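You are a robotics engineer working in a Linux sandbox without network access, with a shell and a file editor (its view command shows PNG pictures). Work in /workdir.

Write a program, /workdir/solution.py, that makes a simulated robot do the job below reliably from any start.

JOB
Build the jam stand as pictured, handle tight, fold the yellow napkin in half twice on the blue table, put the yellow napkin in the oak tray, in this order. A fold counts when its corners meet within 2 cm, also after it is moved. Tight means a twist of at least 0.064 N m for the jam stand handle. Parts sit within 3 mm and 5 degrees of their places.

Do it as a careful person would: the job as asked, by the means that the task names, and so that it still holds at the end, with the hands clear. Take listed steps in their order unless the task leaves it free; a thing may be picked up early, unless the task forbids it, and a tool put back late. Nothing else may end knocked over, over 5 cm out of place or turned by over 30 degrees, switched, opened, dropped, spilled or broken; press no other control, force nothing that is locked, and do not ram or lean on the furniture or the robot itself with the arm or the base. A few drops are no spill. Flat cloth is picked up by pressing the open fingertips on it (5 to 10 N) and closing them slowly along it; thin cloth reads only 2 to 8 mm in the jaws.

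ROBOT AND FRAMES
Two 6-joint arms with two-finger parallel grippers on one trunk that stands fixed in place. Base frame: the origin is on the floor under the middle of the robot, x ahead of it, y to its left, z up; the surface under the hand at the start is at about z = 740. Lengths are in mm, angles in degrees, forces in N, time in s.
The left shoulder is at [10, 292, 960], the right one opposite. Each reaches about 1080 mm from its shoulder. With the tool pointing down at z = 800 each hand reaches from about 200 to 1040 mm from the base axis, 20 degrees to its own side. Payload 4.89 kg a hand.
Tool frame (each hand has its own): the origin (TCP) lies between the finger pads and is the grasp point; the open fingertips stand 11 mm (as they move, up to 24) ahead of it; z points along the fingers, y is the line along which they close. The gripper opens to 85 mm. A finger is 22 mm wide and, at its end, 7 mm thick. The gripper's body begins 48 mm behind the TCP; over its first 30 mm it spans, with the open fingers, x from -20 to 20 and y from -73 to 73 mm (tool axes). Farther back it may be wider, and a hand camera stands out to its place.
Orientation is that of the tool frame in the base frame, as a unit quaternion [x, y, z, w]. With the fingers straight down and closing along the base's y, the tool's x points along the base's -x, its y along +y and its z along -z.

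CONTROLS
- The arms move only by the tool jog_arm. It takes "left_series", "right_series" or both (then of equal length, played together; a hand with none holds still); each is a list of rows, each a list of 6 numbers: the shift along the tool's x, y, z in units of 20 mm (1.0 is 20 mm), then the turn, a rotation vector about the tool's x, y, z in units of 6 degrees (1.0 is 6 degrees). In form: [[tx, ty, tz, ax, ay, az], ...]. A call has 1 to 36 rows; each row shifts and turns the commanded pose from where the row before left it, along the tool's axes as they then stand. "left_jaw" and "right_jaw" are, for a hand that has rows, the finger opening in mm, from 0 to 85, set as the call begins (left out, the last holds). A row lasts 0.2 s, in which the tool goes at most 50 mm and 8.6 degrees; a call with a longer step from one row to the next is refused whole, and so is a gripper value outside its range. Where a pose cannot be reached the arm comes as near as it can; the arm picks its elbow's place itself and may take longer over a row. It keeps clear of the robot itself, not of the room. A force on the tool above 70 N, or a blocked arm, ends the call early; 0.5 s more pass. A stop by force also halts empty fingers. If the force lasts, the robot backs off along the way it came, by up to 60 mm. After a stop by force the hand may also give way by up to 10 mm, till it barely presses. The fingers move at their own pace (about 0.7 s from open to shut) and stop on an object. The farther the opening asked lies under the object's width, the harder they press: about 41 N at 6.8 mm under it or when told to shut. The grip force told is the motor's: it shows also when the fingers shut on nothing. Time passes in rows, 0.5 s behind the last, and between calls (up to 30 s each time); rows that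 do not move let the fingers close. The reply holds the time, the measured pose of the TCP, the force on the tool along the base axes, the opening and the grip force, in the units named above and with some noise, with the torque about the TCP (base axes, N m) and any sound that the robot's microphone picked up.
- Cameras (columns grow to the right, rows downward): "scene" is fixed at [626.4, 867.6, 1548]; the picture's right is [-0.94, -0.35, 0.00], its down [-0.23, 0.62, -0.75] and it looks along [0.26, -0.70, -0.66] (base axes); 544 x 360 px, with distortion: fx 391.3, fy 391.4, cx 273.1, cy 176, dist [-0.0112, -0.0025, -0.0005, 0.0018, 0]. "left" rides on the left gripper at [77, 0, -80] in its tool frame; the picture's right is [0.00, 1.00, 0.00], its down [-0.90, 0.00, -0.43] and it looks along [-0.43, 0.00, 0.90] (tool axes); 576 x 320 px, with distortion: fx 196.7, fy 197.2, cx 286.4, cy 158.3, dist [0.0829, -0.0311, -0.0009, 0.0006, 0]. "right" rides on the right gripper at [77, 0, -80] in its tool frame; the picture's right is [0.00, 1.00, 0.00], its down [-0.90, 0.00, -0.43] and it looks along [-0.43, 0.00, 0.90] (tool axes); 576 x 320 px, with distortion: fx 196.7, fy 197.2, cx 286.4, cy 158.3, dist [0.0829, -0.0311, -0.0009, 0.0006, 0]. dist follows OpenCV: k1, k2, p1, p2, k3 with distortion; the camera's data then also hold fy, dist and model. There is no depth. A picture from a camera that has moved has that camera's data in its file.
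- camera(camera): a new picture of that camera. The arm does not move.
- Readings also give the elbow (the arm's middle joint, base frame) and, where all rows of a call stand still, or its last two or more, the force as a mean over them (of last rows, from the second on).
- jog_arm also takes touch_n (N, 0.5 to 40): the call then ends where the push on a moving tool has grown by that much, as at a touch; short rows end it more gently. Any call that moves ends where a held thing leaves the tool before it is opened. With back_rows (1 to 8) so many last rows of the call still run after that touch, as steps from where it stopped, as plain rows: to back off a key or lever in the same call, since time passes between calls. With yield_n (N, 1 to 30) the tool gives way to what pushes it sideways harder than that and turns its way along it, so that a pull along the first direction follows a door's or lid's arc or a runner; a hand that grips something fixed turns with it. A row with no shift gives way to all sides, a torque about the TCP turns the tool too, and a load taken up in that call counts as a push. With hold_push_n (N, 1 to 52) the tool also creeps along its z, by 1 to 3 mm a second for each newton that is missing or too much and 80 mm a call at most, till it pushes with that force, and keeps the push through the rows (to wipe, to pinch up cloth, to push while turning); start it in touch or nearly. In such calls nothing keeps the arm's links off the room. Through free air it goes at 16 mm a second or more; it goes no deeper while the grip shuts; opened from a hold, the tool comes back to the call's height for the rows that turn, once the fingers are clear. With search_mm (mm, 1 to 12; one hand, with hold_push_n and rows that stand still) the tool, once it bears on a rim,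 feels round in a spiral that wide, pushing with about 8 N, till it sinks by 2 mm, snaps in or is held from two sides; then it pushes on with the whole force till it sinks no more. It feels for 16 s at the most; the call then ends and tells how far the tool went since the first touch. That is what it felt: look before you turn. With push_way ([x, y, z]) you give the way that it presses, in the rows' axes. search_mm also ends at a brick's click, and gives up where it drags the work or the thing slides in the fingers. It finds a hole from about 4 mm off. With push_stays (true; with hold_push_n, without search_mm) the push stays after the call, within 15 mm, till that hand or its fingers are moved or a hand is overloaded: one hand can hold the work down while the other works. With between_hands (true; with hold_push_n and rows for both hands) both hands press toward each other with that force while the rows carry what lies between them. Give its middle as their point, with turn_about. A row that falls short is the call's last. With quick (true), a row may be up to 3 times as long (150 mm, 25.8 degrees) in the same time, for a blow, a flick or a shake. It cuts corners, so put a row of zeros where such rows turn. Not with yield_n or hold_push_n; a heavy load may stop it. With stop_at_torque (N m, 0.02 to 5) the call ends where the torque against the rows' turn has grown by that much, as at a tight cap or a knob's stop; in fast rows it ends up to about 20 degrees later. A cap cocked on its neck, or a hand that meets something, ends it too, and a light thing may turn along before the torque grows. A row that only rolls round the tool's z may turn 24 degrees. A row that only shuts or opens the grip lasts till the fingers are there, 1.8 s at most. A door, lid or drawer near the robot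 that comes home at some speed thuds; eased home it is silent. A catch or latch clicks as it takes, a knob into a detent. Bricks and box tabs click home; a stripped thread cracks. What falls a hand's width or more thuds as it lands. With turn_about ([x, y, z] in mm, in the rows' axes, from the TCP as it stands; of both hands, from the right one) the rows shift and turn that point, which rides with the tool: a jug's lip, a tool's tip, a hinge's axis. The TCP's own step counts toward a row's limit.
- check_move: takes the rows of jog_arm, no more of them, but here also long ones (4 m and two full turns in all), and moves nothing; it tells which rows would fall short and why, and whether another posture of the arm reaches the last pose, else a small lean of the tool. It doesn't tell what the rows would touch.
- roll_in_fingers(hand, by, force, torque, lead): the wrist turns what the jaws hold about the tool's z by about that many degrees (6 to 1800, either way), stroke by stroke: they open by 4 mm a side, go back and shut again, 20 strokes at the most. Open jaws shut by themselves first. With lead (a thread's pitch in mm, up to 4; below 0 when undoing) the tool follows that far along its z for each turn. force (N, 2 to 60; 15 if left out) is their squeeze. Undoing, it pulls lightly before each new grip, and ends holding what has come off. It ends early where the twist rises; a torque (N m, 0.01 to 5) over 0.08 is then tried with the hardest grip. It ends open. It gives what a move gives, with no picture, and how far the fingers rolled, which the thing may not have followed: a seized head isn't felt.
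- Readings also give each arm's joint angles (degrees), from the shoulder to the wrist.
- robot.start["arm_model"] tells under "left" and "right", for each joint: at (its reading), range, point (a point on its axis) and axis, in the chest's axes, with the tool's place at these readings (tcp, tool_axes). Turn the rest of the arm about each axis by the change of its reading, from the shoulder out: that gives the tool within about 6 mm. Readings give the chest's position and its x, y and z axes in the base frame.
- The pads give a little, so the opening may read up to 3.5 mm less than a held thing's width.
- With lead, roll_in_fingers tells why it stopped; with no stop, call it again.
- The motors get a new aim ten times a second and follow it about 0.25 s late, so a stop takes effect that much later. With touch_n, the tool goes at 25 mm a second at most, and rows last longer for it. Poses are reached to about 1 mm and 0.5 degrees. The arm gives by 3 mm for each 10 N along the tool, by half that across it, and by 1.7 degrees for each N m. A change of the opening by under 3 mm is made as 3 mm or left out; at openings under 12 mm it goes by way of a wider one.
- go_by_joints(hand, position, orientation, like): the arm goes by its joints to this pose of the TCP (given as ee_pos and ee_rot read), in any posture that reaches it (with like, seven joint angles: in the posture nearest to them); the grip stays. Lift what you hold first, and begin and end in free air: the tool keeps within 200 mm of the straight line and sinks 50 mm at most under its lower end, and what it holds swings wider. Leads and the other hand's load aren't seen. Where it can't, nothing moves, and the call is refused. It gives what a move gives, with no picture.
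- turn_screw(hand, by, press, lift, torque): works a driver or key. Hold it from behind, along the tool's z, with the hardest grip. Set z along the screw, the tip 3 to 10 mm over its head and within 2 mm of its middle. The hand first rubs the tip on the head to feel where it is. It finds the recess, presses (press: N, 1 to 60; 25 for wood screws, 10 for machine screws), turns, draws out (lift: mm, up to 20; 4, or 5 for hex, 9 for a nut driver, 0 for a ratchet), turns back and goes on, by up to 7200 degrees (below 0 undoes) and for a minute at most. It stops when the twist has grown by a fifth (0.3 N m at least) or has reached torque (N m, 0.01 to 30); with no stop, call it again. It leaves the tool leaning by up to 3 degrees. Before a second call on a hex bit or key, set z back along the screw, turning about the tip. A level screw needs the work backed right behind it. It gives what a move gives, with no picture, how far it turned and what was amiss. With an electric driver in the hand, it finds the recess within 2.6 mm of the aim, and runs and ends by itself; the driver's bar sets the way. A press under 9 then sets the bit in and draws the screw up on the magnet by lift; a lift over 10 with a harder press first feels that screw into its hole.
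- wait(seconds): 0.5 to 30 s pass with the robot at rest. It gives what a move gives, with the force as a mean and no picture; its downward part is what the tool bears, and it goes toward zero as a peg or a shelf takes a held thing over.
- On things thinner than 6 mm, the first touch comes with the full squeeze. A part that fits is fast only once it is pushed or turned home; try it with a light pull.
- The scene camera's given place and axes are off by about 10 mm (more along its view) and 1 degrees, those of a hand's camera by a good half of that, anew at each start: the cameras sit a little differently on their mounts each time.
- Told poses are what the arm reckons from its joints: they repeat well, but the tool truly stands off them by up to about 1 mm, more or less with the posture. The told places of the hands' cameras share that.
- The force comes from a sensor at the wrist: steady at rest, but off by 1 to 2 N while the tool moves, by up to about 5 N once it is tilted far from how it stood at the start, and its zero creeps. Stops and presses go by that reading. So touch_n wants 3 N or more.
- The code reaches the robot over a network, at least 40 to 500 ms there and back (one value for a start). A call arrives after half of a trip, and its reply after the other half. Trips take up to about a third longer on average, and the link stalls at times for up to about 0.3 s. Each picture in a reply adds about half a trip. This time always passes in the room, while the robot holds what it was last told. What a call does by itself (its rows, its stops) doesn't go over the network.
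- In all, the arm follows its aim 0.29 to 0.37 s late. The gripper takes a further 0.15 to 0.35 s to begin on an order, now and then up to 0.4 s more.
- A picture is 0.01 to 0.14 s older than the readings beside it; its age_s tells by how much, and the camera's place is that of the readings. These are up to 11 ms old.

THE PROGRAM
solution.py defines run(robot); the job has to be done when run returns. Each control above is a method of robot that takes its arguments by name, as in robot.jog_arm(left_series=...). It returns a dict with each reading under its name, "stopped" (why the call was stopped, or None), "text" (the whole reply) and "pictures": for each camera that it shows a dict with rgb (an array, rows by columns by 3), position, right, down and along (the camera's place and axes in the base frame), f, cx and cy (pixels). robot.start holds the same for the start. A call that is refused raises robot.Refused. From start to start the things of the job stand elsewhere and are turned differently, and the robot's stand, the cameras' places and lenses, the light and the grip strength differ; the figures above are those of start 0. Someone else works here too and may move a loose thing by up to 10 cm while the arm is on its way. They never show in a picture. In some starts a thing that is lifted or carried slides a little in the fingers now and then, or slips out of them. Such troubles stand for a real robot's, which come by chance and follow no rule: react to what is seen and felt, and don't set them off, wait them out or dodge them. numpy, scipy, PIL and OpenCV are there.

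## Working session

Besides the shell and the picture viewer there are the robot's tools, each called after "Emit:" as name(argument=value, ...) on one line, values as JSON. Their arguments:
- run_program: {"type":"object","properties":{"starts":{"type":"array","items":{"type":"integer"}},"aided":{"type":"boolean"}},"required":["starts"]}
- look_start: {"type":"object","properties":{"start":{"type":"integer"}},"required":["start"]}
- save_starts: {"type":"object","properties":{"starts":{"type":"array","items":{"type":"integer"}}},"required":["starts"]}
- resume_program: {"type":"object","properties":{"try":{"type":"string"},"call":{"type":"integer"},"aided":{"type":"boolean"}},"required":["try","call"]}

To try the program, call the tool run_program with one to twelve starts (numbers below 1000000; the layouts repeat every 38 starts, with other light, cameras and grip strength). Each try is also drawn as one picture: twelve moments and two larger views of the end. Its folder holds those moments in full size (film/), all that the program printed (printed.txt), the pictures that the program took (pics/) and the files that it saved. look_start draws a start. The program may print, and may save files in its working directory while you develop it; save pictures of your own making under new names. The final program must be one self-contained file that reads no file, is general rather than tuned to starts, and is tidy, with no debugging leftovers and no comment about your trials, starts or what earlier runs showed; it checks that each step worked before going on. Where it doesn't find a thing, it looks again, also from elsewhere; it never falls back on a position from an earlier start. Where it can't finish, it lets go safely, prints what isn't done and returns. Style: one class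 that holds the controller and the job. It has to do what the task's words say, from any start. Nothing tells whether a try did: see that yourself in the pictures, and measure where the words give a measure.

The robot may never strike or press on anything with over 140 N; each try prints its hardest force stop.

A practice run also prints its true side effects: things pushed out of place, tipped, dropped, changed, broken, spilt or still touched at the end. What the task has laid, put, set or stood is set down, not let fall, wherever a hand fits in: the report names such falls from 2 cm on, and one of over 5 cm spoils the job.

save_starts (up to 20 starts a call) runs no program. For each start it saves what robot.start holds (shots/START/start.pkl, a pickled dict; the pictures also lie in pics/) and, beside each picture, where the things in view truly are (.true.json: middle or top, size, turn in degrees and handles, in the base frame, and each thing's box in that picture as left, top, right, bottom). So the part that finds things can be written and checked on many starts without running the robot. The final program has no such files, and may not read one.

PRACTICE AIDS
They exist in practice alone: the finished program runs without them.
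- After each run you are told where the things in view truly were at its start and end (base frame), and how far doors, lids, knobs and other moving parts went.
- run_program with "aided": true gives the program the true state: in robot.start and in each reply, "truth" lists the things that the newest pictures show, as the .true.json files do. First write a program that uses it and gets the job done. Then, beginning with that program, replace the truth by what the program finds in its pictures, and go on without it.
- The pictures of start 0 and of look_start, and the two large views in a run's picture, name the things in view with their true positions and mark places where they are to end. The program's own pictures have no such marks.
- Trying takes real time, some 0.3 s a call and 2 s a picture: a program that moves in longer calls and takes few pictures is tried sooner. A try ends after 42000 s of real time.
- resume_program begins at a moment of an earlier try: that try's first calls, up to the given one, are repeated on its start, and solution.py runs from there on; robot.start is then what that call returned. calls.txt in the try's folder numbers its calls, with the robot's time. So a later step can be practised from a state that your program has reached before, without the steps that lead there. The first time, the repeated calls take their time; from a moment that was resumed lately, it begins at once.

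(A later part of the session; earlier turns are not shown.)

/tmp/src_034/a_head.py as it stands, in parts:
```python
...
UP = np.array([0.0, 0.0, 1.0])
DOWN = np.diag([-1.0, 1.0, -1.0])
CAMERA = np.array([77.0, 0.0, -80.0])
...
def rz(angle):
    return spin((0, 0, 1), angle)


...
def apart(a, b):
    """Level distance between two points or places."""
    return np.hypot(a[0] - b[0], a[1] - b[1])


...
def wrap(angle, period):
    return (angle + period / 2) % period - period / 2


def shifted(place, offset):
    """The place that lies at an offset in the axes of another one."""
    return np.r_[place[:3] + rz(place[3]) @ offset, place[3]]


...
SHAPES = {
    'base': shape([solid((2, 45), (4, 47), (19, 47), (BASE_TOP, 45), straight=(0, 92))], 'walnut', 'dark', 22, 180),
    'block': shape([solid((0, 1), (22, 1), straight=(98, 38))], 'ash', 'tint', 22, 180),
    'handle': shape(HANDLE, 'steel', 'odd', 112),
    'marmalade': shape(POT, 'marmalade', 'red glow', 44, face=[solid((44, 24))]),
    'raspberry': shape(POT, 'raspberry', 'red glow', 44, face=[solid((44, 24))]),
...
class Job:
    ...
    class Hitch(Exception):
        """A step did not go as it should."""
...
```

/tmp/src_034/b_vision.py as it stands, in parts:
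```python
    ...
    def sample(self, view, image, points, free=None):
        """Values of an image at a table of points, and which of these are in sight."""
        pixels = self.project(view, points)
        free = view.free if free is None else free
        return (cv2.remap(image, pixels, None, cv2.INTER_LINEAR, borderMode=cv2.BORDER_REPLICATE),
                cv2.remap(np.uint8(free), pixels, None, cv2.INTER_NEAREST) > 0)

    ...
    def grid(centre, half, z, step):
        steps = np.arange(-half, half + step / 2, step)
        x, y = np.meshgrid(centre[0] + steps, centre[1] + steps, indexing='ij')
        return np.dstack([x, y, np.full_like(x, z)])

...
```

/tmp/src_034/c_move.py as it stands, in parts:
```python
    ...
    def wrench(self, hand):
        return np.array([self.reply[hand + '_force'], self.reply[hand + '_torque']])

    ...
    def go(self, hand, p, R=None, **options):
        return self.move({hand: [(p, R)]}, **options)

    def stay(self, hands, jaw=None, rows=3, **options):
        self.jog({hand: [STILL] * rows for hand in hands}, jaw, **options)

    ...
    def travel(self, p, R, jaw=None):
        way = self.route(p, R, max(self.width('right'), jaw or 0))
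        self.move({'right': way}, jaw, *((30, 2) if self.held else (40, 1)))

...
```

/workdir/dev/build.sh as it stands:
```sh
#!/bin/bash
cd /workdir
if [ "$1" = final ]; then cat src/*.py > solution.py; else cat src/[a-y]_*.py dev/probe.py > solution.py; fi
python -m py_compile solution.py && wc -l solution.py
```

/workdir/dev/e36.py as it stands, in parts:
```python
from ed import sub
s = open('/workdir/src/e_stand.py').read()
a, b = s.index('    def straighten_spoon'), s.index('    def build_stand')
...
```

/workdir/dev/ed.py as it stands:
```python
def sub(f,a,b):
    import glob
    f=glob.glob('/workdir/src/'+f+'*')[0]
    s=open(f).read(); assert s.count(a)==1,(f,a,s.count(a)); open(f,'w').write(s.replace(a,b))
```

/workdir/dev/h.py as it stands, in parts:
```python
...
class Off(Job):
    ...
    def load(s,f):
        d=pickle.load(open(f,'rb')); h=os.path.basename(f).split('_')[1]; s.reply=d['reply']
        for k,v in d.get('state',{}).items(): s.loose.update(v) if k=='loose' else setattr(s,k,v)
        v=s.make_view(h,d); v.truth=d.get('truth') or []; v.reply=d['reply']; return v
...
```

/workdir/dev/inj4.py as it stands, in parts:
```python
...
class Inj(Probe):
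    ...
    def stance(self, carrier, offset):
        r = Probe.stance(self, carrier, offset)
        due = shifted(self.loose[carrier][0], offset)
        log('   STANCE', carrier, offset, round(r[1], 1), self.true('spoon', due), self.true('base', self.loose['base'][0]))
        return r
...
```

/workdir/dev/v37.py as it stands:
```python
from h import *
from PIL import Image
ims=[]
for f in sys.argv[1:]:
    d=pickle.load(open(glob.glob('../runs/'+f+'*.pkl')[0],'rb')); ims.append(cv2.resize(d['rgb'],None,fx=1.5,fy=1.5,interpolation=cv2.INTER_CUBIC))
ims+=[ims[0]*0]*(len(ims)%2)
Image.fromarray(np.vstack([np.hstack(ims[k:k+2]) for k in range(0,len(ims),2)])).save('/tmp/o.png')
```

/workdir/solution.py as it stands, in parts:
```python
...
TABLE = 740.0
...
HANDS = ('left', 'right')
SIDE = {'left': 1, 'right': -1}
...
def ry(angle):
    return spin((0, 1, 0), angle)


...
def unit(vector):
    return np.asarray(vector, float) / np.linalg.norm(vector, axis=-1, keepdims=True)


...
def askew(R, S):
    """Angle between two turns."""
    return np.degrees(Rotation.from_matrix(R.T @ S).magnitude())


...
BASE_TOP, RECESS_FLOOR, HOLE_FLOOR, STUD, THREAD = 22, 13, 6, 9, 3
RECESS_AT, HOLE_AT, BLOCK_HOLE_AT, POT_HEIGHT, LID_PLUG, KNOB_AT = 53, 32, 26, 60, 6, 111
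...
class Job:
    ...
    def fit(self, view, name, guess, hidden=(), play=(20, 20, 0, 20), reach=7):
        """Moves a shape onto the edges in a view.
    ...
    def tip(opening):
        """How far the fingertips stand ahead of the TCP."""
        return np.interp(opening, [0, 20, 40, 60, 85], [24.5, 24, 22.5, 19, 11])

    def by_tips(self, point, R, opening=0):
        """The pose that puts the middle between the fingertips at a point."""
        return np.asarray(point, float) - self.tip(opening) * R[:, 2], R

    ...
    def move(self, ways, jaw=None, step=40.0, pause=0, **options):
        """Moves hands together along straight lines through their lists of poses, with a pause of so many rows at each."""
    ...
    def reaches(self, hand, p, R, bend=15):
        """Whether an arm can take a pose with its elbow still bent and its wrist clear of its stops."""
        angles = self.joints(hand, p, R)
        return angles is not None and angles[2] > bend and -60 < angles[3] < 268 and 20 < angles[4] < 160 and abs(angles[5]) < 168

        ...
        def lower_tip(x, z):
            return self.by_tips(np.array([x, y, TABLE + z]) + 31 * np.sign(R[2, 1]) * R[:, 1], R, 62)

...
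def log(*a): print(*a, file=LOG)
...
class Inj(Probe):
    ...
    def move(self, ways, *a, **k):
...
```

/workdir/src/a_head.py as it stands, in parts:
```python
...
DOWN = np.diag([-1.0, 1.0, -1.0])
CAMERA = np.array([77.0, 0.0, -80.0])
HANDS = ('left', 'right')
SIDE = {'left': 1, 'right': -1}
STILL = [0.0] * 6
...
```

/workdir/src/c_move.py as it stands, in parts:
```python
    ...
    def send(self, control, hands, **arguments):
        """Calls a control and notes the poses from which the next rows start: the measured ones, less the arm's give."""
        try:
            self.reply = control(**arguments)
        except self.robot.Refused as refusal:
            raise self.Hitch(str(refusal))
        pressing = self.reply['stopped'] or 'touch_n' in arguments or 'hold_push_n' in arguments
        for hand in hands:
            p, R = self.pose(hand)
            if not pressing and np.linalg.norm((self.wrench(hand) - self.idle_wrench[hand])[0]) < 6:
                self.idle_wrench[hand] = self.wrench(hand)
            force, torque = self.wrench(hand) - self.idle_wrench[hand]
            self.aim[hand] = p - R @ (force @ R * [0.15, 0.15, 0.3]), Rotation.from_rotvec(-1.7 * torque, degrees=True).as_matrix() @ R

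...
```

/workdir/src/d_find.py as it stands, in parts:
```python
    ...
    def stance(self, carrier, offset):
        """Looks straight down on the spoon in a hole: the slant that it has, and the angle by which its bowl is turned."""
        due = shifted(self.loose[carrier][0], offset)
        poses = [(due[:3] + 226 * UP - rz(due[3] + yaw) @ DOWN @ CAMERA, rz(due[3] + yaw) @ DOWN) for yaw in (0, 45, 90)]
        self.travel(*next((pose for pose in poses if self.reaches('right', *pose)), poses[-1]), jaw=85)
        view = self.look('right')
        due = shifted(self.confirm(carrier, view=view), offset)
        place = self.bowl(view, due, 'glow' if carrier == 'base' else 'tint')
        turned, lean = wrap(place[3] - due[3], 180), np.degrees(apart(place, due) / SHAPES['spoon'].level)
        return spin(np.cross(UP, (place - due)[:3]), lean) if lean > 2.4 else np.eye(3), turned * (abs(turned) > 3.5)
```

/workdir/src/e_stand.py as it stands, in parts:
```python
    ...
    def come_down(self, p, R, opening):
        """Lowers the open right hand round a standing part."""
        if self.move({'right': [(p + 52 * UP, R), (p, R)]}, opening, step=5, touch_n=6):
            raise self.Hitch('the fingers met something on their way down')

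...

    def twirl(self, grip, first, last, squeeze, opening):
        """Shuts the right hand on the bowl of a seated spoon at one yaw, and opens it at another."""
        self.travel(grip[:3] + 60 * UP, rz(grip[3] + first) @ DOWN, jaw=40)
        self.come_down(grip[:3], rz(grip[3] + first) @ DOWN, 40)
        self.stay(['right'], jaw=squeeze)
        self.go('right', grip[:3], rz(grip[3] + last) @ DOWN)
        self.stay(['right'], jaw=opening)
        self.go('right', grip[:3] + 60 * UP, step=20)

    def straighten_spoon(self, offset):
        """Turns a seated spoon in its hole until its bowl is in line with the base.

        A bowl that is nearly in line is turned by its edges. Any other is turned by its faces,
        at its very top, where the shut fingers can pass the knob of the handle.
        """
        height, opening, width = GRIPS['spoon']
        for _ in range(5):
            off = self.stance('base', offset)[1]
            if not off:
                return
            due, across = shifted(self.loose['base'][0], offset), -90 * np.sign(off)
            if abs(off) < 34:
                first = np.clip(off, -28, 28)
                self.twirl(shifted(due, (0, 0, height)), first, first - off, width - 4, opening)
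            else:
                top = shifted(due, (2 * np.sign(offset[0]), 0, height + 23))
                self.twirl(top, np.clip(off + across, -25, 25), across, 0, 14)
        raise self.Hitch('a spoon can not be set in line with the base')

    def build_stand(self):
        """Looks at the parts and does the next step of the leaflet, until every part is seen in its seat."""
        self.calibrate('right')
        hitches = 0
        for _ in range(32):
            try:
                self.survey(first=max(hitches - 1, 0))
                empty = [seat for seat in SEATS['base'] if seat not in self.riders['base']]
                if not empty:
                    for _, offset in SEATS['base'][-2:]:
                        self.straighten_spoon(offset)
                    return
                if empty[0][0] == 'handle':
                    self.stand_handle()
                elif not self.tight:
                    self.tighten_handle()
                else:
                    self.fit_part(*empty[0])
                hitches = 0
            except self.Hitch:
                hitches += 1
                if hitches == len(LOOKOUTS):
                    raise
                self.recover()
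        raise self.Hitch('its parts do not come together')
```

```bash
cd /workdir/dev; cat > e38.py <<'EOF'
from ed import sub
s = open('/workdir/src/e_stand.py').read()
a, b = s.index('    def twirl'), s.index('    def build_stand')
s = s[:a] + '''    def straighten_spoon(self, offset):
        """Turns a seated spoon in its hole until its bowl is in line with the base.

        The bowl is taken by its faces, at its very top, where the shut fingers can pass the knob of the handle.
        """
        for _ in range(4):
            off = self.stance('base', offset)[1]
            if not off:
                return
            top = shifted(self.loose['base'][0], np.add(offset, (2 * np.sign(offset[0]), 0, 129)))
            last = -90 * np.sign(off)
            p, R = top[:3], rz(top[3] + np.clip(last + off, -35, 35)) @ DOWN
            self.travel(p + 60 * UP, R, jaw=40)
            self.come_down(p, R, 40)
            self.stay(['right'], jaw=0)
            self.go('right', p, rz(top[3] + last) @ DOWN)
            self.stay(['right'], jaw=14)
            self.go('right', p + 60 * UP, step=20)
        raise self.Hitch('a spoon can not be set in line with the base')

''' + s[b:]
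open('/workdir/src/e_stand.py', 'w').write(s)
sub('a_', "CAMERA = np.array([77.0, 0.0, -80.0])\n", "CAMERA = np.array([77.0, 0.0, -80.0])\nCAMERA_AXES = np.array([[0.0, 1.0, 0.0], [-0.9, 0.0, -0.43], [-0.43, 0.0, 0.9]])\n")
sub('d_', """        poses = [(due[:3] + 226 * UP - rz(due[3] + yaw) @ DOWN @ CAMERA, rz(due[3] + yaw) @ DOWN) for yaw in (0, 45, 90)]
""", """        camera = CAMERA + self.mounting['right'][:3] @ CAMERA_AXES * (1, 1, 0)
        poses = [(due[:3] + 226 * UP - R @ camera, R) for R in (rz(due[3] + yaw) @ DOWN for yaw in (0, 45, 90))]
""")
sub('c_', """            if not pressing and np.linalg.norm((self.wrench(hand) - self.idle_wrench[hand])[0]) < 6:
                self.idle_wrench[hand] = self.wrench(hand)
""", """            load, way = (self.wrench(hand) - self.idle_wrench[hand])[0], p - self.aim[hand][0]
            if not pressing and (np.linalg.norm(load) < 6 or np.linalg.norm(way) > 20):
                self.idle_wrench[hand] = self.wrench(hand)
""")
EOF
python e38.py; cat > v39.py <<'EOF'
from h import *
def bulges(self, view, due, contrast):
        points = self.grid(due, 30, due[2] + SHAPES['spoon'].level, 0.25)
        image = cv2.GaussianBlur(self.sample(view, view.contrasts[contrast], points)[0], (0, 0), 2)
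        near = np.linalg.norm(points[..., :2] - due[:2], axis=2) < 14
        peak, found = np.unravel_index((cv2.GaussianBlur(image, (0, 0), 8) * near).argmax(), image.shape), []
        for level in np.linspace(np.percentile(image, 75), image[peak], 30):
            labels = cv2.connectedComponents(np.uint8(image >= level))[1]
            patch = points[labels == labels[peak]][:, :2]
            across, along = (patch @ np.linalg.eigh(np.cov(patch.T, bias=True))[1]).T
            if 21 < np.ptp(along) < 28 and np.ptp(across) < 16:
                a, b = (patch[abs(along - end) < 6].mean(0) for end in (along.min(), along.max()))
                a2, b2 = (patch[abs(along - end) < 3].mean(0) for end in (along.min(), along.max()))
                found.append((np.degrees(np.arctan2(a[0] - b[0], b[1] - a[1])), patch.mean(0)-(a+b)/2, patch.mean(0)-(a2+b2)/2))
        return found[len(found) // 2] if found else None
out=[]
for f in sorted(glob.glob('../runs/03[27]_start*/p*stance-str*.pkl')+glob.glob('../runs/03[34]_start*/p*stance-str*.pkl')):
    j=Off(); v=j.load(f); base=j.loose['base'][0]
    off=min(((s*32,0,6) for s in (1,-1)),key=lambda d:apart(shifted(base,d),v.eye))
    due=shifted(base,off)
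    T=[t for t in v.truth if t['name']=='jam spoon' and apart(t['centre'],due)<25]
    yaw=T[0]['yaw']+90 if T else due[3]
    r=bulges(j,v,due,'glow')
    if r is None: print(f[8:27],'none'); continue
    n=rz(yaw)[:2,0]; out.append((r[1]@n,r[2]@n,f[8:27],round(wrap(yaw-due[3],360)),round(apart(due,v.eye),1),bool(T)))
out.sort()
print(len(out))
for o in out[:22]: print('%.2f %.2f'%o[:2],*o[2:])
print(np.percentile([o[0] for o in out],[5,25,50,75,95]),np.percentile([o[1] for o in out],[5,25,50,75,95]))
EOF
python v39.py
```

```text
034_start2020/p141_ none
037_start2033/p085_ none
037_start2033/p093_ none
037_start2033/p103_ none
037_start2033/p113_ none
183
-0.35 -0.22 034_start2016/p189_ 0 2.1 False
-0.24 -3.64 037_start2033/p179_ -42 12.3 True
-0.18 0.21 032_start1017/p160_ 0 8.7 True
-0.15 0.26 037_start2024/p143_ 72 8.5 True
-0.12 0.26 037_start2024/p093_ 90 8.2 True
-0.09 0.26 037_start2029/p113_ 0 2.0 True
-0.09 0.30 032_start1013/p152_ 0 5.8 True
-0.08 0.31 034_start2013/p147_ 0 3.1 False
-0.07 0.04 033_start2003/p153_ 0 1.8 False
-0.06 0.37 033_start2006/p146_ 0 2.8 False
-0.05 0.04 037_start2033/p187_ -14 12.9 True
-0.05 0.26 037_start2024/p127_ 57 9.2 True
-0.04 0.21 032_start1002/p187_ 13 5.3 True
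-0.04 -0.07 037_start2033/p195_ -2 12.7 True
-0.04 -0.03 037_start2033/p095_ 0 12.4 True
-0.02 0.35 034_start2021/p162_ 0 5.2 False
-0.02 0.38 034_start2021/p154_ 0 4.9 False
-0.01 0.10 037_start2033/p203_ 1 11.9 True
-0.01 -0.02 037_start2033/p171_ 2 12.8 True
-0.01 0.50 037_start2017/p101_ -59 5.2 True
-0.00 0.40 033_start2002/p140_ 0 6.7 False
0.00 0.12 034_start2019/p152_ 0 9.6 False
[-0.06  0.14  0.23  0.4   0.56] [0.16 0.44 0.6  0.77 0.98]
```

```bash
cd /workdir/dev; cat > e39.py <<'EOF'
from ed import sub
sub('b_', """                found.append(np.r_[(a + b) / 2, due[2], np.degrees(np.arctan2(a[0] - b[0], b[1] - a[1]))])
""", """                yaw = due[3] + wrap(np.degrees(np.arctan2(a[0] - b[0], b[1] - a[1])) - due[3], 180)
                bulge = patch.mean(0) - np.mean([patch[abs(along - end) < 3].mean(0) for end in ends], 0)
                found.append(np.r_[(a + b) / 2, due[2], yaw + 180 * (bulge @ rz(yaw)[:2, 0] < -0.25)])
""")
sub('b_', """            if 21 < np.ptp(along) < 28 and np.ptp(across) < 16:
                a, b = (patch[abs(along - end) < 6].mean(0) for end in (along.min(), along.max()))
""", """            ends = along.min(), along.max()
            if 21 < np.ptp(along) < 28 and np.ptp(across) < 16:
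                a, b = (patch[abs(along - end) < 6].mean(0) for end in ends)
""")
sub('d_', "turned, lean = wrap(place[3] - due[3], 180)", "turned, lean = wrap(place[3] - due[3], 360)")
sub('e_', "[self.loose['block'][0][3] + turned]", "[self.loose['block'][0][3] + wrap(turned, 180)]")
EOF
python e39.py; cd ..; cat dev/inj3.py | head -50; for f in runs/032_start*; do echo "== $f"; grep -E "INJECT|HITCH|PLAN spoon|AT lying spoon" $f/log.txt | cut -c1-120 | uniq -c | head -12; tail -1 $f/printed.txt | cut -c1-150; done
```

```text
# dev only: forced spoon drop, pot laid on its side; fold-2 variants; the napkin is done whatever became of the stand
VARIANTS = [(-1, 0, ((-35, 0, 0), (-50, 0, 60))), (3, 6, ((-35, 0, 0), (-50, 0, 60))), (1, 3, ((-8, 40, 3), (-50, 45, 60)))]
class Inj(Probe):
    drop_in = None
    def peek(self):
        got = self.robot.camera(camera='scene'); self.calls += 1
        for t in got.get('truth') or []:
            if t['name'] == 'yellow napkin': log('   PEEK', np.array(t['own_corners']).astype(int).tolist())
    def stance(self, *a):
        r = Job.stance(self, *a); log('   STANCE', a, r[0][:, 2] * 100, r[1], [(t['centre'], t['yaw'], t.get('tilt')) for t in self.truth if t['name'] == 'jam spoon']); return r
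    def grip(self, name, *a):
        Probe.grip(self, name, *a)
        kind = 'pot' if name in ('marmalade', 'raspberry') else name
        self.drop_in = None
        if kind in self.drops and self.rng.random() < (1 if self.seen.get(kind) else 0.5):
            self.drops.remove(kind)
            if kind == 'spoon': self.drop_in = int(self.rng.choice([2, 3, 4, 5, 7, 9, 12])); log('INJECT drop', name, 'after rows', self.drop_in)
            else: self.topple = True
        self.seen[kind] = 1
    topple = False
    def bring(self, *a):
        if self.topple:
            self.topple = False; log('INJECT topple')
            p, R = self.held.taken
            for _ in range(30):
                S = rz(self.rng.uniform(-60, 60)) @ ry(-52) @ DOWN; q = np.array([self.rng.uniform(760, 830), self.rng.uniform(-330, -200), 800.])
                if self.room([(q - 15 * UP, S)], 70)[0] > 4: break
            else: q = p + 8 * UP; S = ry(-52) @ DOWN
            self.travel(q + 20 * UP, S); self.go('right', q, S); self.stay(['right'], jaw=75); self.go('right', q - 60 * S[:, 2] + 30 * UP, S)
            self.held = None; raise self.Hitch('injected topple')
        return Probe.bring(self, *a)
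    def jog(self, rows, jaw, **o):
        if self.held and self.drop_in is not None and 'right' in rows and 'touch_n' not in o:
            if len(rows['right']) >= self.drop_in:
                k, self.drop_in = self.drop_in, None
                Probe.jog(self, {'right': rows['right'][:k]}, jaw, **o)
                Probe.jog(self, {'right': [STILL] * 2}, self.held.width + 9)
                Probe.jog(self, {'right': [STILL] * 2}, max(self.held.width - 11, 0))
                raise self.Hitch('injected drop')
            self.drop_in -= len(rows['right'])
        return Probe.jog(self, rows, jaw, **o)
    def build_stand(self):
        try: Probe.build_stand(self)
        except self.Hitch as e: self.recover(); print('STAND FAILED', e)
def run(robot):
    j = Inj(robot); j.rng = np.random.default_rng(int(abs(sum(robot.start['right_ee_pos'])) * 10) + int(robot.start['pictures']['scene']['rgb'].sum() % 1000))
    j.drops = [j.rng.choice(['spoon', 'spoon', 'pot'])]; j.seen = {}
    k = int(j.rng.choice([0, 1, 1, 2, 2])); j.V = VARIANTS[k]; print('variant', k, j.drops); log('VARIANT', k)
    try: j.do()
    except Exception: log('FAILED', traceback.format_exc()); print(traceback.format_exc()[-600:])
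== runs/032_start1002
      1 HITCH Hitch('the raspberry is no longer where it was')
      1 INJECT drop spoon after rows 4
      1 HITCH Hitch('injected drop')
      1 HITCH Hitch('the spoon is not in the jaws')
The jam stand is built, and the napkin lies folded in the tray.
== runs/032_start1003
      1 INJECT drop spoon after rows 12
      1 HITCH Hitch('injected drop')
      1    AT lying spoon [ 749.  -390.8  740.   143.2] off [-0.  -2.8] yaw 0.2 z [738.0, 776.0] tilt 78
      1    PLAN spoon [ 749.  -390.8  740.   143.2] False 0 29
      1    PLAN spoon [ 750.2 -389.8  740.   142.2] False -2 29
      1    AT lying spoon [ 801.4 -345.3  740.   -91.2] off [-1.6  1.7] yaw -1.2 z [739.0, 753.0] tilt 90
      1    PLAN spoon [ 801.4 -345.3  740.   -91.2] True 0 0
      1    PLAN spoon [ 802.1 -344.4  740.   -90.3] True 0 0
The jam stand is built, and the napkin lies folded in the tray.
== runs/032_start1012
      1 INJECT drop spoon after rows 2
      1 HITCH Hitch('injected drop')
The jam stand is built, and the napkin lies folded in the tray.
== runs/032_start1013
      1 INJECT topple
      1 HITCH Hitch('injected topple')
The jam stand is built, and the napkin lies folded in the tray.
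== runs/032_start1014
      1 INJECT drop spoon after rows 4
      1 HITCH Hitch('injected drop')
The jam stand is built, and the napkin lies folded in the tray.
== runs/032_start1015
      1 INJECT drop spoon after rows 7
      1 HITCH Hitch('injected drop')
      1 HITCH Hitch('not found: spoon')
      4 HITCH Hitch('the spoon is not in the jaws')
The jam stand is built, and the napkin lies folded in the tray.
== runs/032_start1016
      1 INJECT drop spoon after rows 12
      1 HITCH Hitch('injected drop')
      2 HITCH Hitch('not found: spoon')
      1    AT lying spoon [ 771.1 -420.4  740.   -66.5] off [ 16.1 -38.4] yaw -56.5 z [740.0, 856.0] tilt 0
      1    AT lying spoon [ 771.5 -421.4  740.   -66.9] off [ 16.5 -39.4] yaw -57.9 z [740.0, 856.0] tilt 0
      1    PLAN spoon [ 771.5 -421.4  740.   -66.9] True 26 26
      1 HITCH Hitch('the lying spoon is no longer where it was')
      5 HITCH Hitch('not found: spoon')
The jam stand is built, and the napkin lies folded in the tray.
== runs/032_start1017
      1 INJECT topple
      1 HITCH Hitch('injected topple')
The jam stand is built, and the napkin lies folded in the tray.
== runs/032_start1018
      1 INJECT drop spoon after rows 9
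      1 HITCH Hitch('injected drop')
      5 HITCH Hitch('not found: spoon')
The jam stand is built, and the napkin lies folded in the tray.
== runs/032_start1019
      1 INJECT drop spoon after rows 4
      1 HITCH Hitch('injected drop')
The jam stand is built, and the napkin lies folded in the tray.
== runs/032_start1020
      1 INJECT drop spoon after rows 2
      1 HITCH Hitch('injected drop')
The jam stand is built, and the napkin lies folded in the tray.
== runs/032_start1021
      1 INJECT drop spoon after rows 5
      1 HITCH Hitch('injected drop')
      5 HITCH Hitch('not found: spoon')
The jam stand is built, and the napkin lies folded in the tray.
```

```bash
cd /workdir/dev; python v37.py $(for s in 1015 1016 1018 1021; do f=$(ls ../runs/032_start$s/p*_right_survey.pkl | tail -6 | head -1); echo 032_start$s/$(basename $f | cut -c1-4); done); python - <<'EOF'
import pickle,glob
for s in (1015,1016,1018,1021):
    f=sorted(glob.glob('../runs/032_start%d/p*_right_survey.pkl'%s))[-6]
    d=pickle.load(open(f,'rb'))
    print(s,[(t['centre'],t['yaw'],t.get('tilt'),t.get('foot_top_z')) for t in d['truth'] if t['name'] in('jam spoon','spoon block','jam stand base')])
EOF
```

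```text
1015 [([665.0, -319.0, 755.0], -91.0, 0, [740.0, 771.0]), ([854.0, -440.0, 808.0], -98.0, 39, [760.0, 857.0]), ([885.0, -444.0, 804.0], -98.0, 8, [746.0, 862.0]), ([852.0, -440.0, 751.0], -98.0, 0, [740.0, 762.0])]
1016 [([675.0, -317.0, 755.0], -94.0, 0, [740.0, 771.0]), ([755.0, -382.0, 798.0], -99.0, 0, [740.0, 856.0]), ([707.0, -319.0, 804.0], -94.0, 0, [746.0, 862.0]), ([835.0, -454.0, 751.0], -108.0, 0, [740.0, 762.0])]
1018 [([678.0, -302.0, 755.0], -93.0, 0, [740.0, 771.0]), ([765.0, -405.0, 798.0], -81.0, 0, [740.0, 856.0]), ([847.0, -441.0, 804.0], -74.0, 0, [746.0, 862.0]), ([822.0, -448.0, 751.0], -74.0, 0, [740.0, 762.0])]
1021 [([683.0, -275.0, 755.0], -89.0, 0, [740.0, 771.0]), ([839.0, -456.0, 809.0], -104.0, 25, [754.0, 864.0]), ([868.0, -463.0, 804.0], -104.0, 0, [746.0, 862.0]), ([843.0, -456.0, 751.0], -104.0, 0, [740.0, 762.0])]
```

View /tmp/o.png

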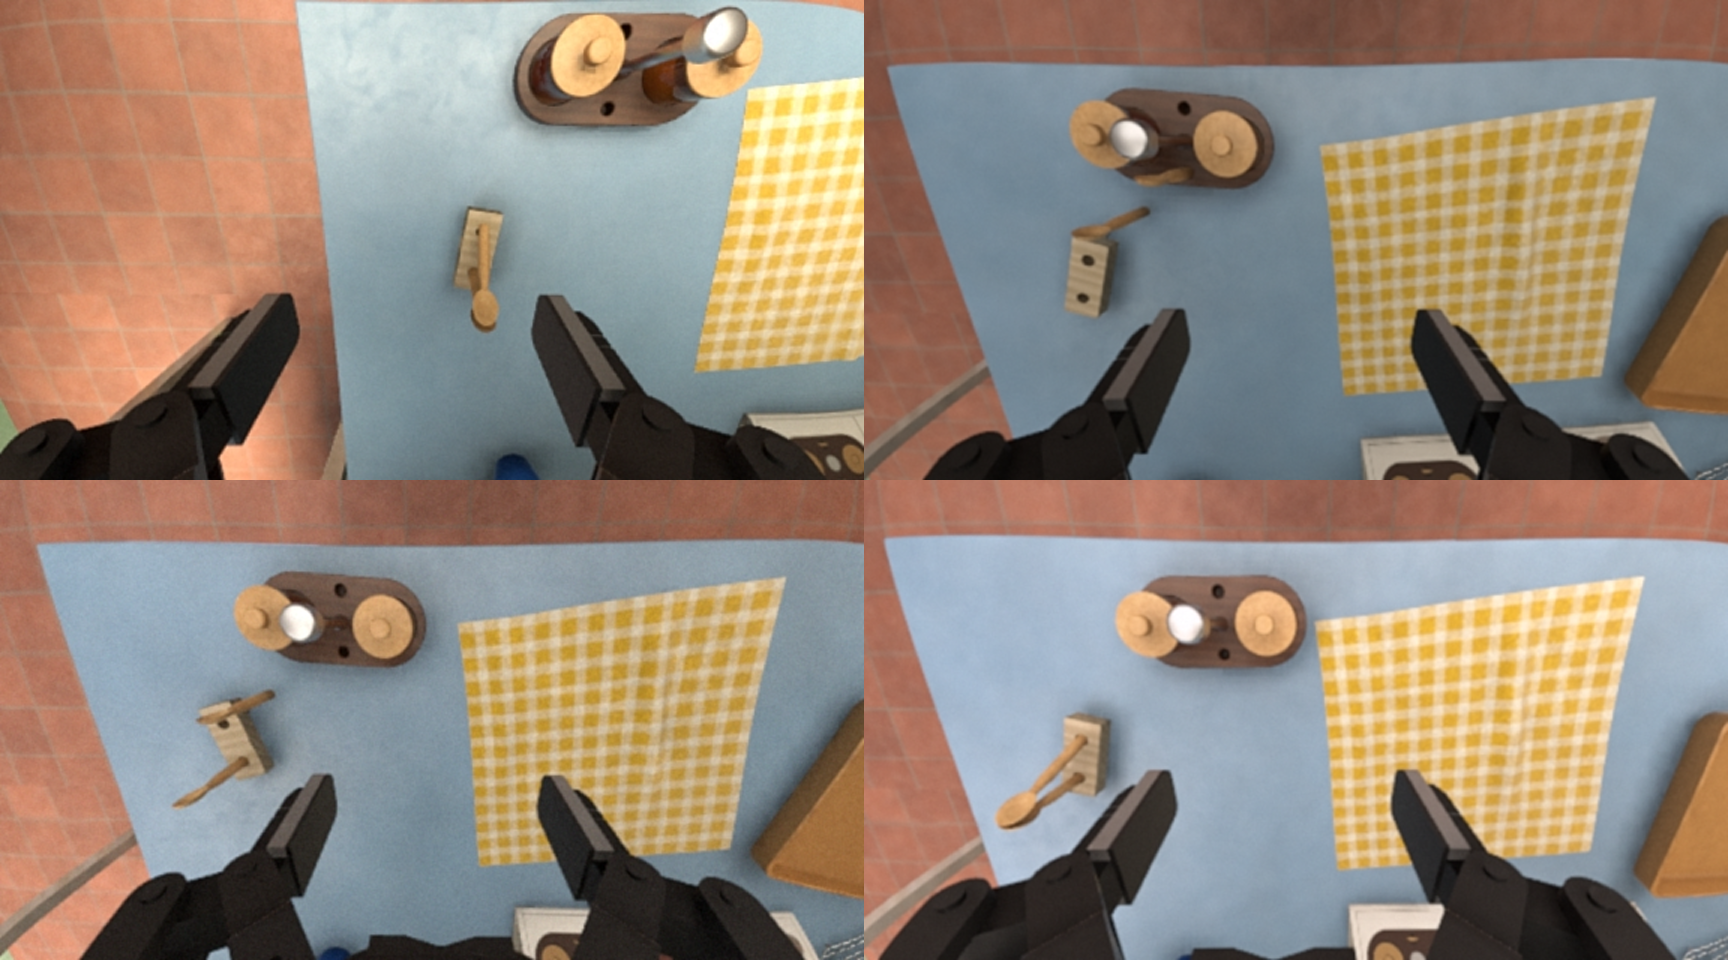

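```bash
cd /workdir
awk 'length>120 {print FILENAME":"FNR": "$0}' src/*.py | sed 's/^src\///' 
```

```text
a_head.py:75:     return SimpleNamespace(bodies=bodies, colour=colour, contrast=contrast, level=level, period=period, face=face or bodies)
a_head.py:101: SEATS = {'base': [('handle', (0, 0, BASE_TOP)), ('marmalade', (0, RECESS_AT, RECESS_FLOOR)), ('raspberry', (0, -RECESS_AT, RECESS_FLOOR))]
b_vision.py:21:         links = ([(14, half - 3, tip + 4), (14, half + 12, tip + 4), (16, half - 4, tip - 45), (16, half + 22, tip - 45)],
b_vision.py:23:         return [p + np.array([(e * x, s * y, z) for x, y, z in link for e in (1, -1)]) @ R.T for link in links for s in (1, -1)]
b_vision.py:40:         view.contrasts = {'tint': tint, 'odd': np.tanh((tint - around) / 0.22), 'glow': (r - b) / scale, 'dark': -b / scale,
b_vision.py:192:         """The place of a spoon's bowl straight below the camera, from the two ends of its patch; the due place if that is unclear."""
b_vision.py:220:         """The napkin as it lies: the points that it covers, the rectangle round them, and whether it is all in sight."""
b_vision.py:259:                     fine = [(c[0] - c[2]) / (2 * (c[0] - 2 * c[1] + c[2])) for c in (score[a - 1:a + 2, b], score[a, b - 1:b + 2])]
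b_vision.py:260:                     row[k] = unit((points[i, j] + np.r_[np.add((a, b), fine) - search, 0] - views[k].eye) @ views[k].axes)
c_move.py:22:         """Calls a control and notes the poses from which the next rows start: the measured ones, less the arm's give."""
c_move.py:34:             self.aim[hand] = p - R @ (force @ R * [0.15, 0.15, 0.3]), Rotation.from_rotvec(-1.7 * torque, degrees=True).as_matrix() @ R
c_move.py:52:         """Moves hands together along straight lines through their lists of poses, with a pause of so many rows at each."""
c_move.py:60:             count = int(max(max(np.linalg.norm(shift) / step, np.linalg.norm(turn) / 8) for _, shift, turn in legs.values())) + 1
c_move.py:107:         return angles is not None and angles[2] > bend and -60 < angles[3] < 268 and 20 < angles[4] < 160 and abs(angles[5]) < 168
c_move.py:113:                  ((half + 2, self.tip(opening) - 9, 10), (half + 9, -8, 12), (half + 12, -30, 15), (half / 2 + 32, -55, 20))]
c_move.py:114:         balls = np.array(balls + [(0, 0, -68, 20), (0, 0, -100, 42), (0, 0, -135, 45), (0, 0, -190, 45), (80, 0, -95, 30)])
c_move.py:133:         return next((p - (back, 0, 0) for back in range(0, 120, 12) if self.reaches(hand, p - (back, 0, 0), R, bend)), p)
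c_move.py:139:         """The lowest way of the right hand to a pose that passes everything: up, across by a slight detour or none, and down."""
c_move.py:142:         turns = [S, rz(last[0] - (roll + last[5]) / 2) @ DOWN, R] if last is not None and abs(last[5] - roll) > 140 else [S, R]
c_move.py:153:                         and (not detour or (middle[:2] > (660, -540)).all() and self.reaches('right', middle, blend[13]))):
d_find.py:54:         place, sight, match = max((self.fit(view, name, start, hidden, **options) for start in guesses), key=lambda found: found[2])
d_find.py:62:         this, other = (self.cover(view, self.placed(SHAPES[name].bodies, place + (0, 0, 0, turn))) & view.free for turn in (0, 180))
d_find.py:101:                 places[:] = [old if sight < 0.5 else new for old, new, sight, match in fits if sight < 0.3 or match > 0.55]
d_find.py:120:         """Looks straight down on the spoon in a hole: the slant that it has, and the angle by which its bowl is turned."""
e_stand.py:62:             for pitch, flip in [(part.pitch, 0)] + [(pitch, flip) for pitch in (63, 76, 90, 104, 117) for flip in (0, 180)]:
e_stand.py:64:                 cost = abs(roll) + (40 * (abs(roll) > 26) if direct else 22 + abs(pitch - 90) / 3 + askew(R, self.aim['right'][1]) / 20)
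e_stand.py:111:             spots += [(min(room, 22) - apart(p, self.aim['right'][0]) / 25 - 6 * rank, p, R, next_grip) for p, room in zip(points, rooms)]
e_stand.py:113:                      if self.reaches('right', p + 40 * UP, R) and self.reaches('right', p - 60 * S[:, 2] - (25, 0, 0), S)), self.held.taken)
e_stand.py:214:                   orientation=Rotation.from_matrix(R).as_quat().tolist(), like=list(self.robot.start[hand + '_joint angles']))
e_stand.py:263:         self.move({'left': [(p + 40 * UP, R), (p + 90 * UP - 50 * R[:, 2], R), ((600, 60, 980), rz(20) @ DOWN)] + self.park('left')})
f_napkin.py:64:         self.move({'left': [lower_tip(rim - 57, 18), lower_tip(rim - 42, -23), lower_tip(rim - 5, -23)]}, jaw=62, step=30)
f_napkin.py:85:             return {hand: self.by_tips((x, y, TABLE + z) + SIDE[hand] * half * rz(yaw)[:, 1], rz(yaw) @ ry(tilt) @ turns[hand])
f_napkin.py:133:             ways['left'].append(self.by_tips((self.table_edge - 2 + 2 * done, start + span * done, z + 3 + 11 * done), level @ rz(-angle)))
f_napkin.py:134:             ways['right'].append(self.by_tips(np.r_[self.crest[0] + (-10 * min(1, k / 3) - 17 * bulge, width * done), z + 9 + 14 * bulge],
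f_napkin.py:135:                                               spin((1, -1, 0), 12 * done) @ ry(25 * max(0, 1 - k / 5)) @ rz(-angle) @ upright))
f_napkin.py:137:         for hand, opening, way in (('left', 14, ((-35, 0, 0), (-50, 0, 60))), ('right', 22, ((0, 0, 30), (-40, -60, 100)))):
f_napkin.py:165:         lean = next((lean for lean in range(0, 45, 2) if self.reaches('left', corner + 32 * UP, ry(-lean) @ rz(yaw) @ DOWN, 38)), 45)
f_napkin.py:171:         self.move({'left': [self.by_tips(corner + shift - 30 * R[:, 2], R, 20) for shift in (11 * UP + 8 * way_in, 90 * UP)]}, step=15)
```

```bash
cd /workdir; rm -rf /tmp/src_pre; cp -r src /tmp/src_pre; sed -n 80,140p dev/dry2.py
cd dev; cat > e40.py <<'EOF'
from ed import sub
sub('a_', """    return SimpleNamespace(bodies=bodies, colour=colour, contrast=contrast, level=level, period=period, face=face or bodies)
""", """    return SimpleNamespace(bodies=bodies, colour=colour, contrast=contrast, level=level, period=period,
                           face=face or bodies)
""")
sub('a_', """SEATS = {'base': [('handle', (0, 0, BASE_TOP)), ('marmalade', (0, RECESS_AT, RECESS_FLOOR)), ('raspberry', (0, -RECESS_AT, RECESS_FLOOR))]
         + [('lid', (0, side * RECESS_AT, RECESS_FLOOR + POT_HEIGHT - LID_PLUG)) for side in (1, -1)]
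         + [('spoon', (side * HOLE_AT, 0, HOLE_FLOOR)) for side in (1, -1)],
         'block': [('spoon', (side * BLOCK_HOLE_AT, 0, HOLE_FLOOR)) for side in (-1, 1)]}
""", """SEATS = {'base': [('handle', (0, 0, BASE_TOP)),
                  ('marmalade', (0, RECESS_AT, RECESS_FLOOR)),
                  ('raspberry', (0, -RECESS_AT, RECESS_FLOOR)),
                  ('lid', (0, RECESS_AT, RECESS_FLOOR + POT_HEIGHT - LID_PLUG)),
                  ('lid', (0, -RECESS_AT, RECESS_FLOOR + POT_HEIGHT - LID_PLUG)),
                  ('spoon', (HOLE_AT, 0, HOLE_FLOOR)),
                  ('spoon', (-HOLE_AT, 0, HOLE_FLOOR))],
         'block': [('spoon', (-BLOCK_HOLE_AT, 0, HOLE_FLOOR)),
                   ('spoon', (BLOCK_HOLE_AT, 0, HOLE_FLOOR))]}
""")
sub('b_', """        links = ([(14, half - 3, tip + 4), (14, half + 12, tip + 4), (16, half - 4, tip - 45), (16, half + 22, tip - 45)],
                 [(18, half - 4, tip - 38), (18, half + 26, tip - 30), (22, 0, -52), (22, half + 42, -42)])
        return [p + np.array([(e * x, s * y, z) for x, y, z in link for e in (1, -1)]) @ R.T for link in links for s in (1, -1)]
""", """        pad = [(14, half - 3, tip + 4), (14, half + 12, tip + 4), (16, half - 4, tip - 45), (16, half + 22, tip - 45)]
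        links = [(18, half - 4, tip - 38), (18, half + 26, tip - 30), (22, 0, -52), (22, half + 42, -42)]
        return [p + np.array([(edge * x, side * y, z) for x, y, z in corners for edge in (1, -1)]) @ R.T
                for corners in (pad, links) for side in (1, -1)]
""")
sub('b_', """'glow': (r - b) / scale, 'dark': -b / scale,
                          'red': np.log(r / g),""", """'glow': (r - b) / scale,
                          'dark': -b / scale, 'red': np.log(r / g),""")
sub('b_', '''"""The place of a spoon's bowl straight below the camera, from the two ends of its patch; the due place if that is unclear."""''',
 '''"""The place of a spoon's bowl straight below the camera, or the due place if that is unclear.

        The two ends of its patch give its line, the bulge between them tells its back from its hollow.
        """''')
sub('b_', "The napkin as it lies: the points that it covers, the rectangle round them, and whether it is all in sight.", "The napkin as it lies: the points that it covers, the rectangle round them, and if it is all in sight.")
sub('b_', """                    fine = [(c[0] - c[2]) / (2 * (c[0] - 2 * c[1] + c[2])) for c in (score[a - 1:a + 2, b], score[a, b - 1:b + 2])]
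                    row[k] = unit((points[i, j] + np.r_[np.add((a, b), fine) - search, 0] - views[k].eye) @ views[k].axes)
""", """                    fine = [(c[0] - c[2]) / (2 * (c[0] - 2 * c[1] + c[2]))
                            for c in (score[a - 1:a + 2, b], score[a, b - 1:b + 2])]
                    point = points[i, j] + np.r_[np.add((a, b), fine) - search, 0]
                    row[k] = unit((point - views[k].eye) @ views[k].axes)
""")
sub('c_', "Calls a control and notes the poses from which the next rows start: the measured ones, less the arm's give.", "Calls a control and notes the poses from which the next rows start: those measured, less the arm's give.")
sub('c_', """            self.aim[hand] = p - R @ (force @ R * [0.15, 0.15, 0.3]), Rotation.from_rotvec(-1.7 * torque, degrees=True).as_matrix() @ R
""", """            self.aim[hand] = p - R @ (force @ R * GIVE), turn_by(-TWIST_GIVE * torque) @ R
""")
sub('a_', "STILL = [0.0] * 6\n", "STILL = [0.0] * 6\n# How far the arm gives: for each N along the tool's axes, and for each N m.\nGIVE, TWIST_GIVE = (0.15, 0.15, 0.3), 1.7\n")
sub('a_', """def spin(axis, angle):
    return Rotation.from_rotvec(unit(axis) * angle, degrees=True).as_matrix()
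""", """def turn_by(vector):
    return Rotation.from_rotvec(vector, degrees=True).as_matrix()


def spin(axis, angle):
    return turn_by(unit(axis) * angle)
""")
sub('b_', "Rotation.from_rotvec(error[3:], degrees=True).as_matrix()", "turn_by(error[3:])")
sub('c_', "Rotation.from_rotvec(turn * k / count, degrees=True).as_matrix()", "turn_by(turn * k / count)")
sub('c_', "Moves hands together along straight lines through their lists of poses, with a pause of so many rows at each.", "Moves hands together along straight lines through their lists of poses, pausing so many rows at each.")
sub('c_', """            count = int(max(max(np.linalg.norm(shift) / step, np.linalg.norm(turn) / 8) for _, shift, turn in legs.values())) + 1
""", """            count = 1 + int(max(max(np.linalg.norm(shift) / step, np.linalg.norm(turn) / 8)
                                for _, shift, turn in legs.values()))
""")
sub('c_', """        return angles is not None and angles[2] > bend and -60 < angles[3] < 268 and 20 < angles[4] < 160 and abs(angles[5]) < 168
""", """        return (angles is not None and angles[2] > bend
                and -60 < angles[3] < 268 and 20 < angles[4] < 160 and abs(angles[5]) < 168)
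""")
sub('c_', """        half = opening / 2
        balls = [(0, side * y, z, radius) for side in (1, -1) for y, z, radius in
                 ((half + 2, self.tip(opening) - 9, 10), (half + 9, -8, 12), (half + 12, -30, 15), (half / 2 + 32, -55, 20))]
        balls = np.array(balls + [(0, 0, -68, 20), (0, 0, -100, 42), (0, 0, -135, 45), (0, 0, -190, 45), (80, 0, -95, 30)])
""", """        half, tip = opening / 2, self.tip(opening)
        finger = [(half + 2, tip - 9, 10), (half + 9, -8, 12), (half + 12, -30, 15), (half / 2 + 32, -55, 20)]
        wrist = [(0, 0, -68, 20), (0, 0, -100, 42), (0, 0, -135, 45), (0, 0, -190, 45), (80, 0, -95, 30)]
        balls = np.array([(0, side * y, z, radius) for side in (1, -1) for y, z, radius in finger] + wrist)
""")
sub('c_', """        return next((p - (back, 0, 0) for back in range(0, 120, 12) if self.reaches(hand, p - (back, 0, 0), R, bend)), p)
""", """        nearer = (p - (back, 0, 0) for back in range(0, 120, 12))
        return next((point for point in nearer if self.reaches(hand, point, R, bend)), p)
""")
sub('c_', "The lowest way of the right hand to a pose that passes everything: up, across by a slight detour or none, and down.", "The lowest way of the right hand to a pose that passes everything: up, across or round, and down.")
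sub('c_', """        turns = [S, rz(last[0] - (roll + last[5]) / 2) @ DOWN, R] if last is not None and abs(last[5] - roll) > 140 else [S, R]
""", """        turns = [S, R]
        if last is not None and abs(last[5] - roll) > 140:
            turns.insert(1, rz(last[0] - (roll + last[5]) / 2) @ DOWN)
""")
sub('c_', """                if ((self.room(zip(way, blend), opening) > gaps).all()
                        and (not detour or (middle[:2] > (660, -540)).all() and self.reaches('right', middle, blend[13]))):
""", """                if (self.room(zip(way, blend), opening) > gaps).all() and (
                        not detour or (middle[:2] > (660, -540)).all() and self.reaches('right', middle, blend[13])):
""")
sub('d_', """        place, sight, match = max((self.fit(view, name, start, hidden, **options) for start in guesses), key=lambda found: found[2])
""", """        fits = [self.fit(view, name, start, hidden, **options) for start in guesses]
        place, sight, match = max(fits, key=lambda found: found[2])
""")
sub('d_', """ & view.free for turn in (0, 180))
""", """ & view.free
                       for turn in (0, 180))
""")
sub('d_', """                places[:] = [old if sight < 0.5 else new for old, new, sight, match in fits if sight < 0.3 or match > 0.55]
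""", """                places[:] = [old if sight < 0.5 else new for old, new, sight, match in fits
                             if sight < 0.3 or match > 0.55]
""")
sub('d_', "Looks straight down on the spoon in a hole: the slant that it has, and the angle by which its bowl is turned.", "Looks straight down on the spoon in a hole: its slant, and the angle by which its bowl is turned.")
sub('e_', """        for roll in range(-44, 45, 2):
""", """        indirect = [(pitch, flip) for pitch in (63, 76, 90, 104, 117) for flip in (0, 180)]
        for roll in range(-44, 45, 2):
""")
sub('e_', "[(part.pitch, 0)] + [(pitch, flip) for pitch in (63, 76, 90, 104, 117) for flip in (0, 180)]:", "[(part.pitch, 0)] + indirect:")
sub('e_', """                cost = abs(roll) + (40 * (abs(roll) > 26) if direct else 22 + abs(pitch - 90) / 3 + askew(R, self.aim['right'][1]) / 20)
""", """                if direct:
                    cost = abs(roll) + 40 * (abs(roll) > 26)
                else:
                    cost = abs(roll) + 22 + abs(pitch - 90) / 3 + askew(R, self.aim['right'][1]) / 20
""")
sub('e_', """            spots += [(min(room, 22) - apart(p, self.aim['right'][0]) / 25 - 6 * rank, p, R, next_grip) for p, room in zip(points, rooms)]
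        p, R = next(((p, R) for _, p, R, S in sorted(spots, key=lambda spot: -spot[0])
                     if self.reaches('right', p + 40 * UP, R) and self.reaches('right', p - 60 * S[:, 2] - (25, 0, 0), S)), self.held.taken)
""", """            spots += [(min(room, 22) - apart(p, self.aim['right'][0]) / 25 - 6 * rank, p, R, next_grip)
                      for p, room in zip(points, rooms)]
        p, R = next(((p, R) for _, p, R, S in sorted(spots, key=lambda spot: -spot[0])
                     if self.reaches('right', p + 40 * UP, R)
                     and self.reaches('right', p - 60 * S[:, 2] - (25, 0, 0), S)), self.held.taken)
""")
sub('e_', """.tolist(), like=list(""", """.tolist(),
                  like=list(""")
sub('e_', """        spot = shifted(base, (0, 50, RECESS_FLOOR))[:3]
        self.move({'left': [((600, 60, 980), rz(20) @ DOWN), self.by_tips(spot + 90 * UP - 50 * R[:, 2], R),
                            self.by_tips(spot + 22 * UP, R)]}, jaw=0)
""", """        spot, via = shifted(base, (0, 50, RECESS_FLOOR))[:3], ((600, 60, 980), rz(20) @ DOWN)
        self.move({'left': [via, self.by_tips(spot + 90 * UP - 50 * R[:, 2], R), self.by_tips(spot + 22 * UP, R)]},
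                  jaw=0)
""")
sub('e_', "(p + 90 * UP - 50 * R[:, 2], R), ((600, 60, 980), rz(20) @ DOWN)] +", "(p + 90 * UP - 50 * R[:, 2], R), via] +")
sub('f_', """        self.move({'left': [lower_tip(rim - 57, 18), lower_tip(rim - 42, -23), lower_tip(rim - 5, -23)]}, jaw=62, step=30)
""", """        way = [lower_tip(rim - 57, 18), lower_tip(rim - 42, -23), lower_tip(rim - 5, -23)]
        self.move({'left': way}, jaw=62, step=30)
""")
sub('f_', """            return {hand: self.by_tips((x, y, TABLE + z) + SIDE[hand] * half * rz(yaw)[:, 1], rz(yaw) @ ry(tilt) @ turns[hand])
                    for hand in HANDS}
""", """            return {hand: self.by_tips((x, y, TABLE + z) + SIDE[hand] * half * rz(yaw)[:, 1],
                                       rz(yaw) @ ry(tilt) @ turns[hand]) for hand in HANDS}
""")
sub('f_', """            ways['left'].append(self.by_tips((self.table_edge - 2 + 2 * done, start + span * done, z + 3 + 11 * done), level @ rz(-angle)))
            ways['right'].append(self.by_tips(np.r_[self.crest[0] + (-10 * min(1, k / 3) - 17 * bulge, width * done), z + 9 + 14 * bulge],
                                              spin((1, -1, 0), 12 * done) @ ry(25 * max(0, 1 - k / 5)) @ rz(-angle) @ upright))
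""", """            corners = self.table_edge - 2 + 2 * done, start + span * done, z + 3 + 11 * done
            crease = np.r_[self.crest[0] + (-10 * min(1, k / 3) - 17 * bulge, width * done), z + 9 + 14 * bulge]
            lean = spin((1, -1, 0), 12 * done) @ ry(25 * max(0, 1 - k / 5))
            ways['left'].append(self.by_tips(corners, level @ rz(-angle)))
            ways['right'].append(self.by_tips(crease, lean @ rz(-angle) @ upright))
""")
sub('f_', """(('left', 14, ((-35, 0, 0), (-50, 0, 60))), ('right', 22,""", """(('left', 14, ((-35, 0, 0), (-50, 0, 60))),
                                   ('right', 22,""")
sub('f_', """        lean = next((lean for lean in range(0, 45, 2) if self.reaches('left', corner + 32 * UP, ry(-lean) @ rz(yaw) @ DOWN, 38)), 45)
        R = ry(-lean) @ rz(yaw) @ DOWN
""", """        turns = [ry(-lean) @ rz(yaw) @ DOWN for lean in range(0, 45, 2)]
        R = next((R for R in turns if self.reaches('left', corner + 32 * UP, R, 38)), turns[-1])
""")
sub('f_', """        self.move({'left': [self.by_tips(corner + shift - 30 * R[:, 2], R, 20) for shift in (11 * UP + 8 * way_in, 90 * UP)]}, step=15)
""", """        self.move({'left': [self.by_tips(corner + shift - 30 * R[:, 2], R, 20)
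                            for shift in (11 * UP + 8 * way_in, 90 * UP)]}, step=15)
""")
EOF
python e40.py; cd ..; awk 'length>120 {print FILENAME":"FNR": "$0}' src/*.py; dev/build.sh final; python -m pyflakes solution.py 2>&1 | head; python -m pycodestyle --max-line-length=120 solution.py 2>&1 | head
```

```text
    def release(s):
        if sys._getframe(1).f_code.co_name=='put_aside':
            n=s.held.name; p,R=s.pose('right'); c=p+R@(s.held.foot+LYING[n].middle*s.held.axes[:,2]); a=R@s.held.axes[:,2]
            form=n if a[2]>.7 else 'lying '+n
            s.W[form]=[np.r_[c[:2],740,np.degrees(np.arctan2(a[1],a[0]))]]; print('   put',form,s.W[form][0].round(),end=''); 
        Job.release(s)
    def touch_down(s,p,R,above,below): Job.touch_down(s,p,R,above,0); return 0
    def go(s,h,p,R=None,**o):
        if o.get('touch_n')==4 and h=='right': p=p-4*R[:,2]
        return Job.go(s,h,p,R,**o)
    def recover(s): traceback.print_exc(); raise SystemExit
if __name__=='__main__':
    import time
    for n in map(int,sys.argv[1:]):
        f=Fake(n); j=Dry(f); j.world(truth(n),eval(os.environ.get('SH','(0,0)')))
        exec(os.environ.get('EX',''))
        if not all(j.W[k] for k in ('base','block','lying handle','lid','tray')): print(n,'incomplete truth'); continue
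        t0=time.time()
        try: j.do()
        except SystemExit: pass
        print(n,'time',round(f.t),'calls',f.k,'cpu',round(time.time()-t0))
1319 solution.py
python3.13: No module named pyflakes
python3.13: No module named pycodestyle
```

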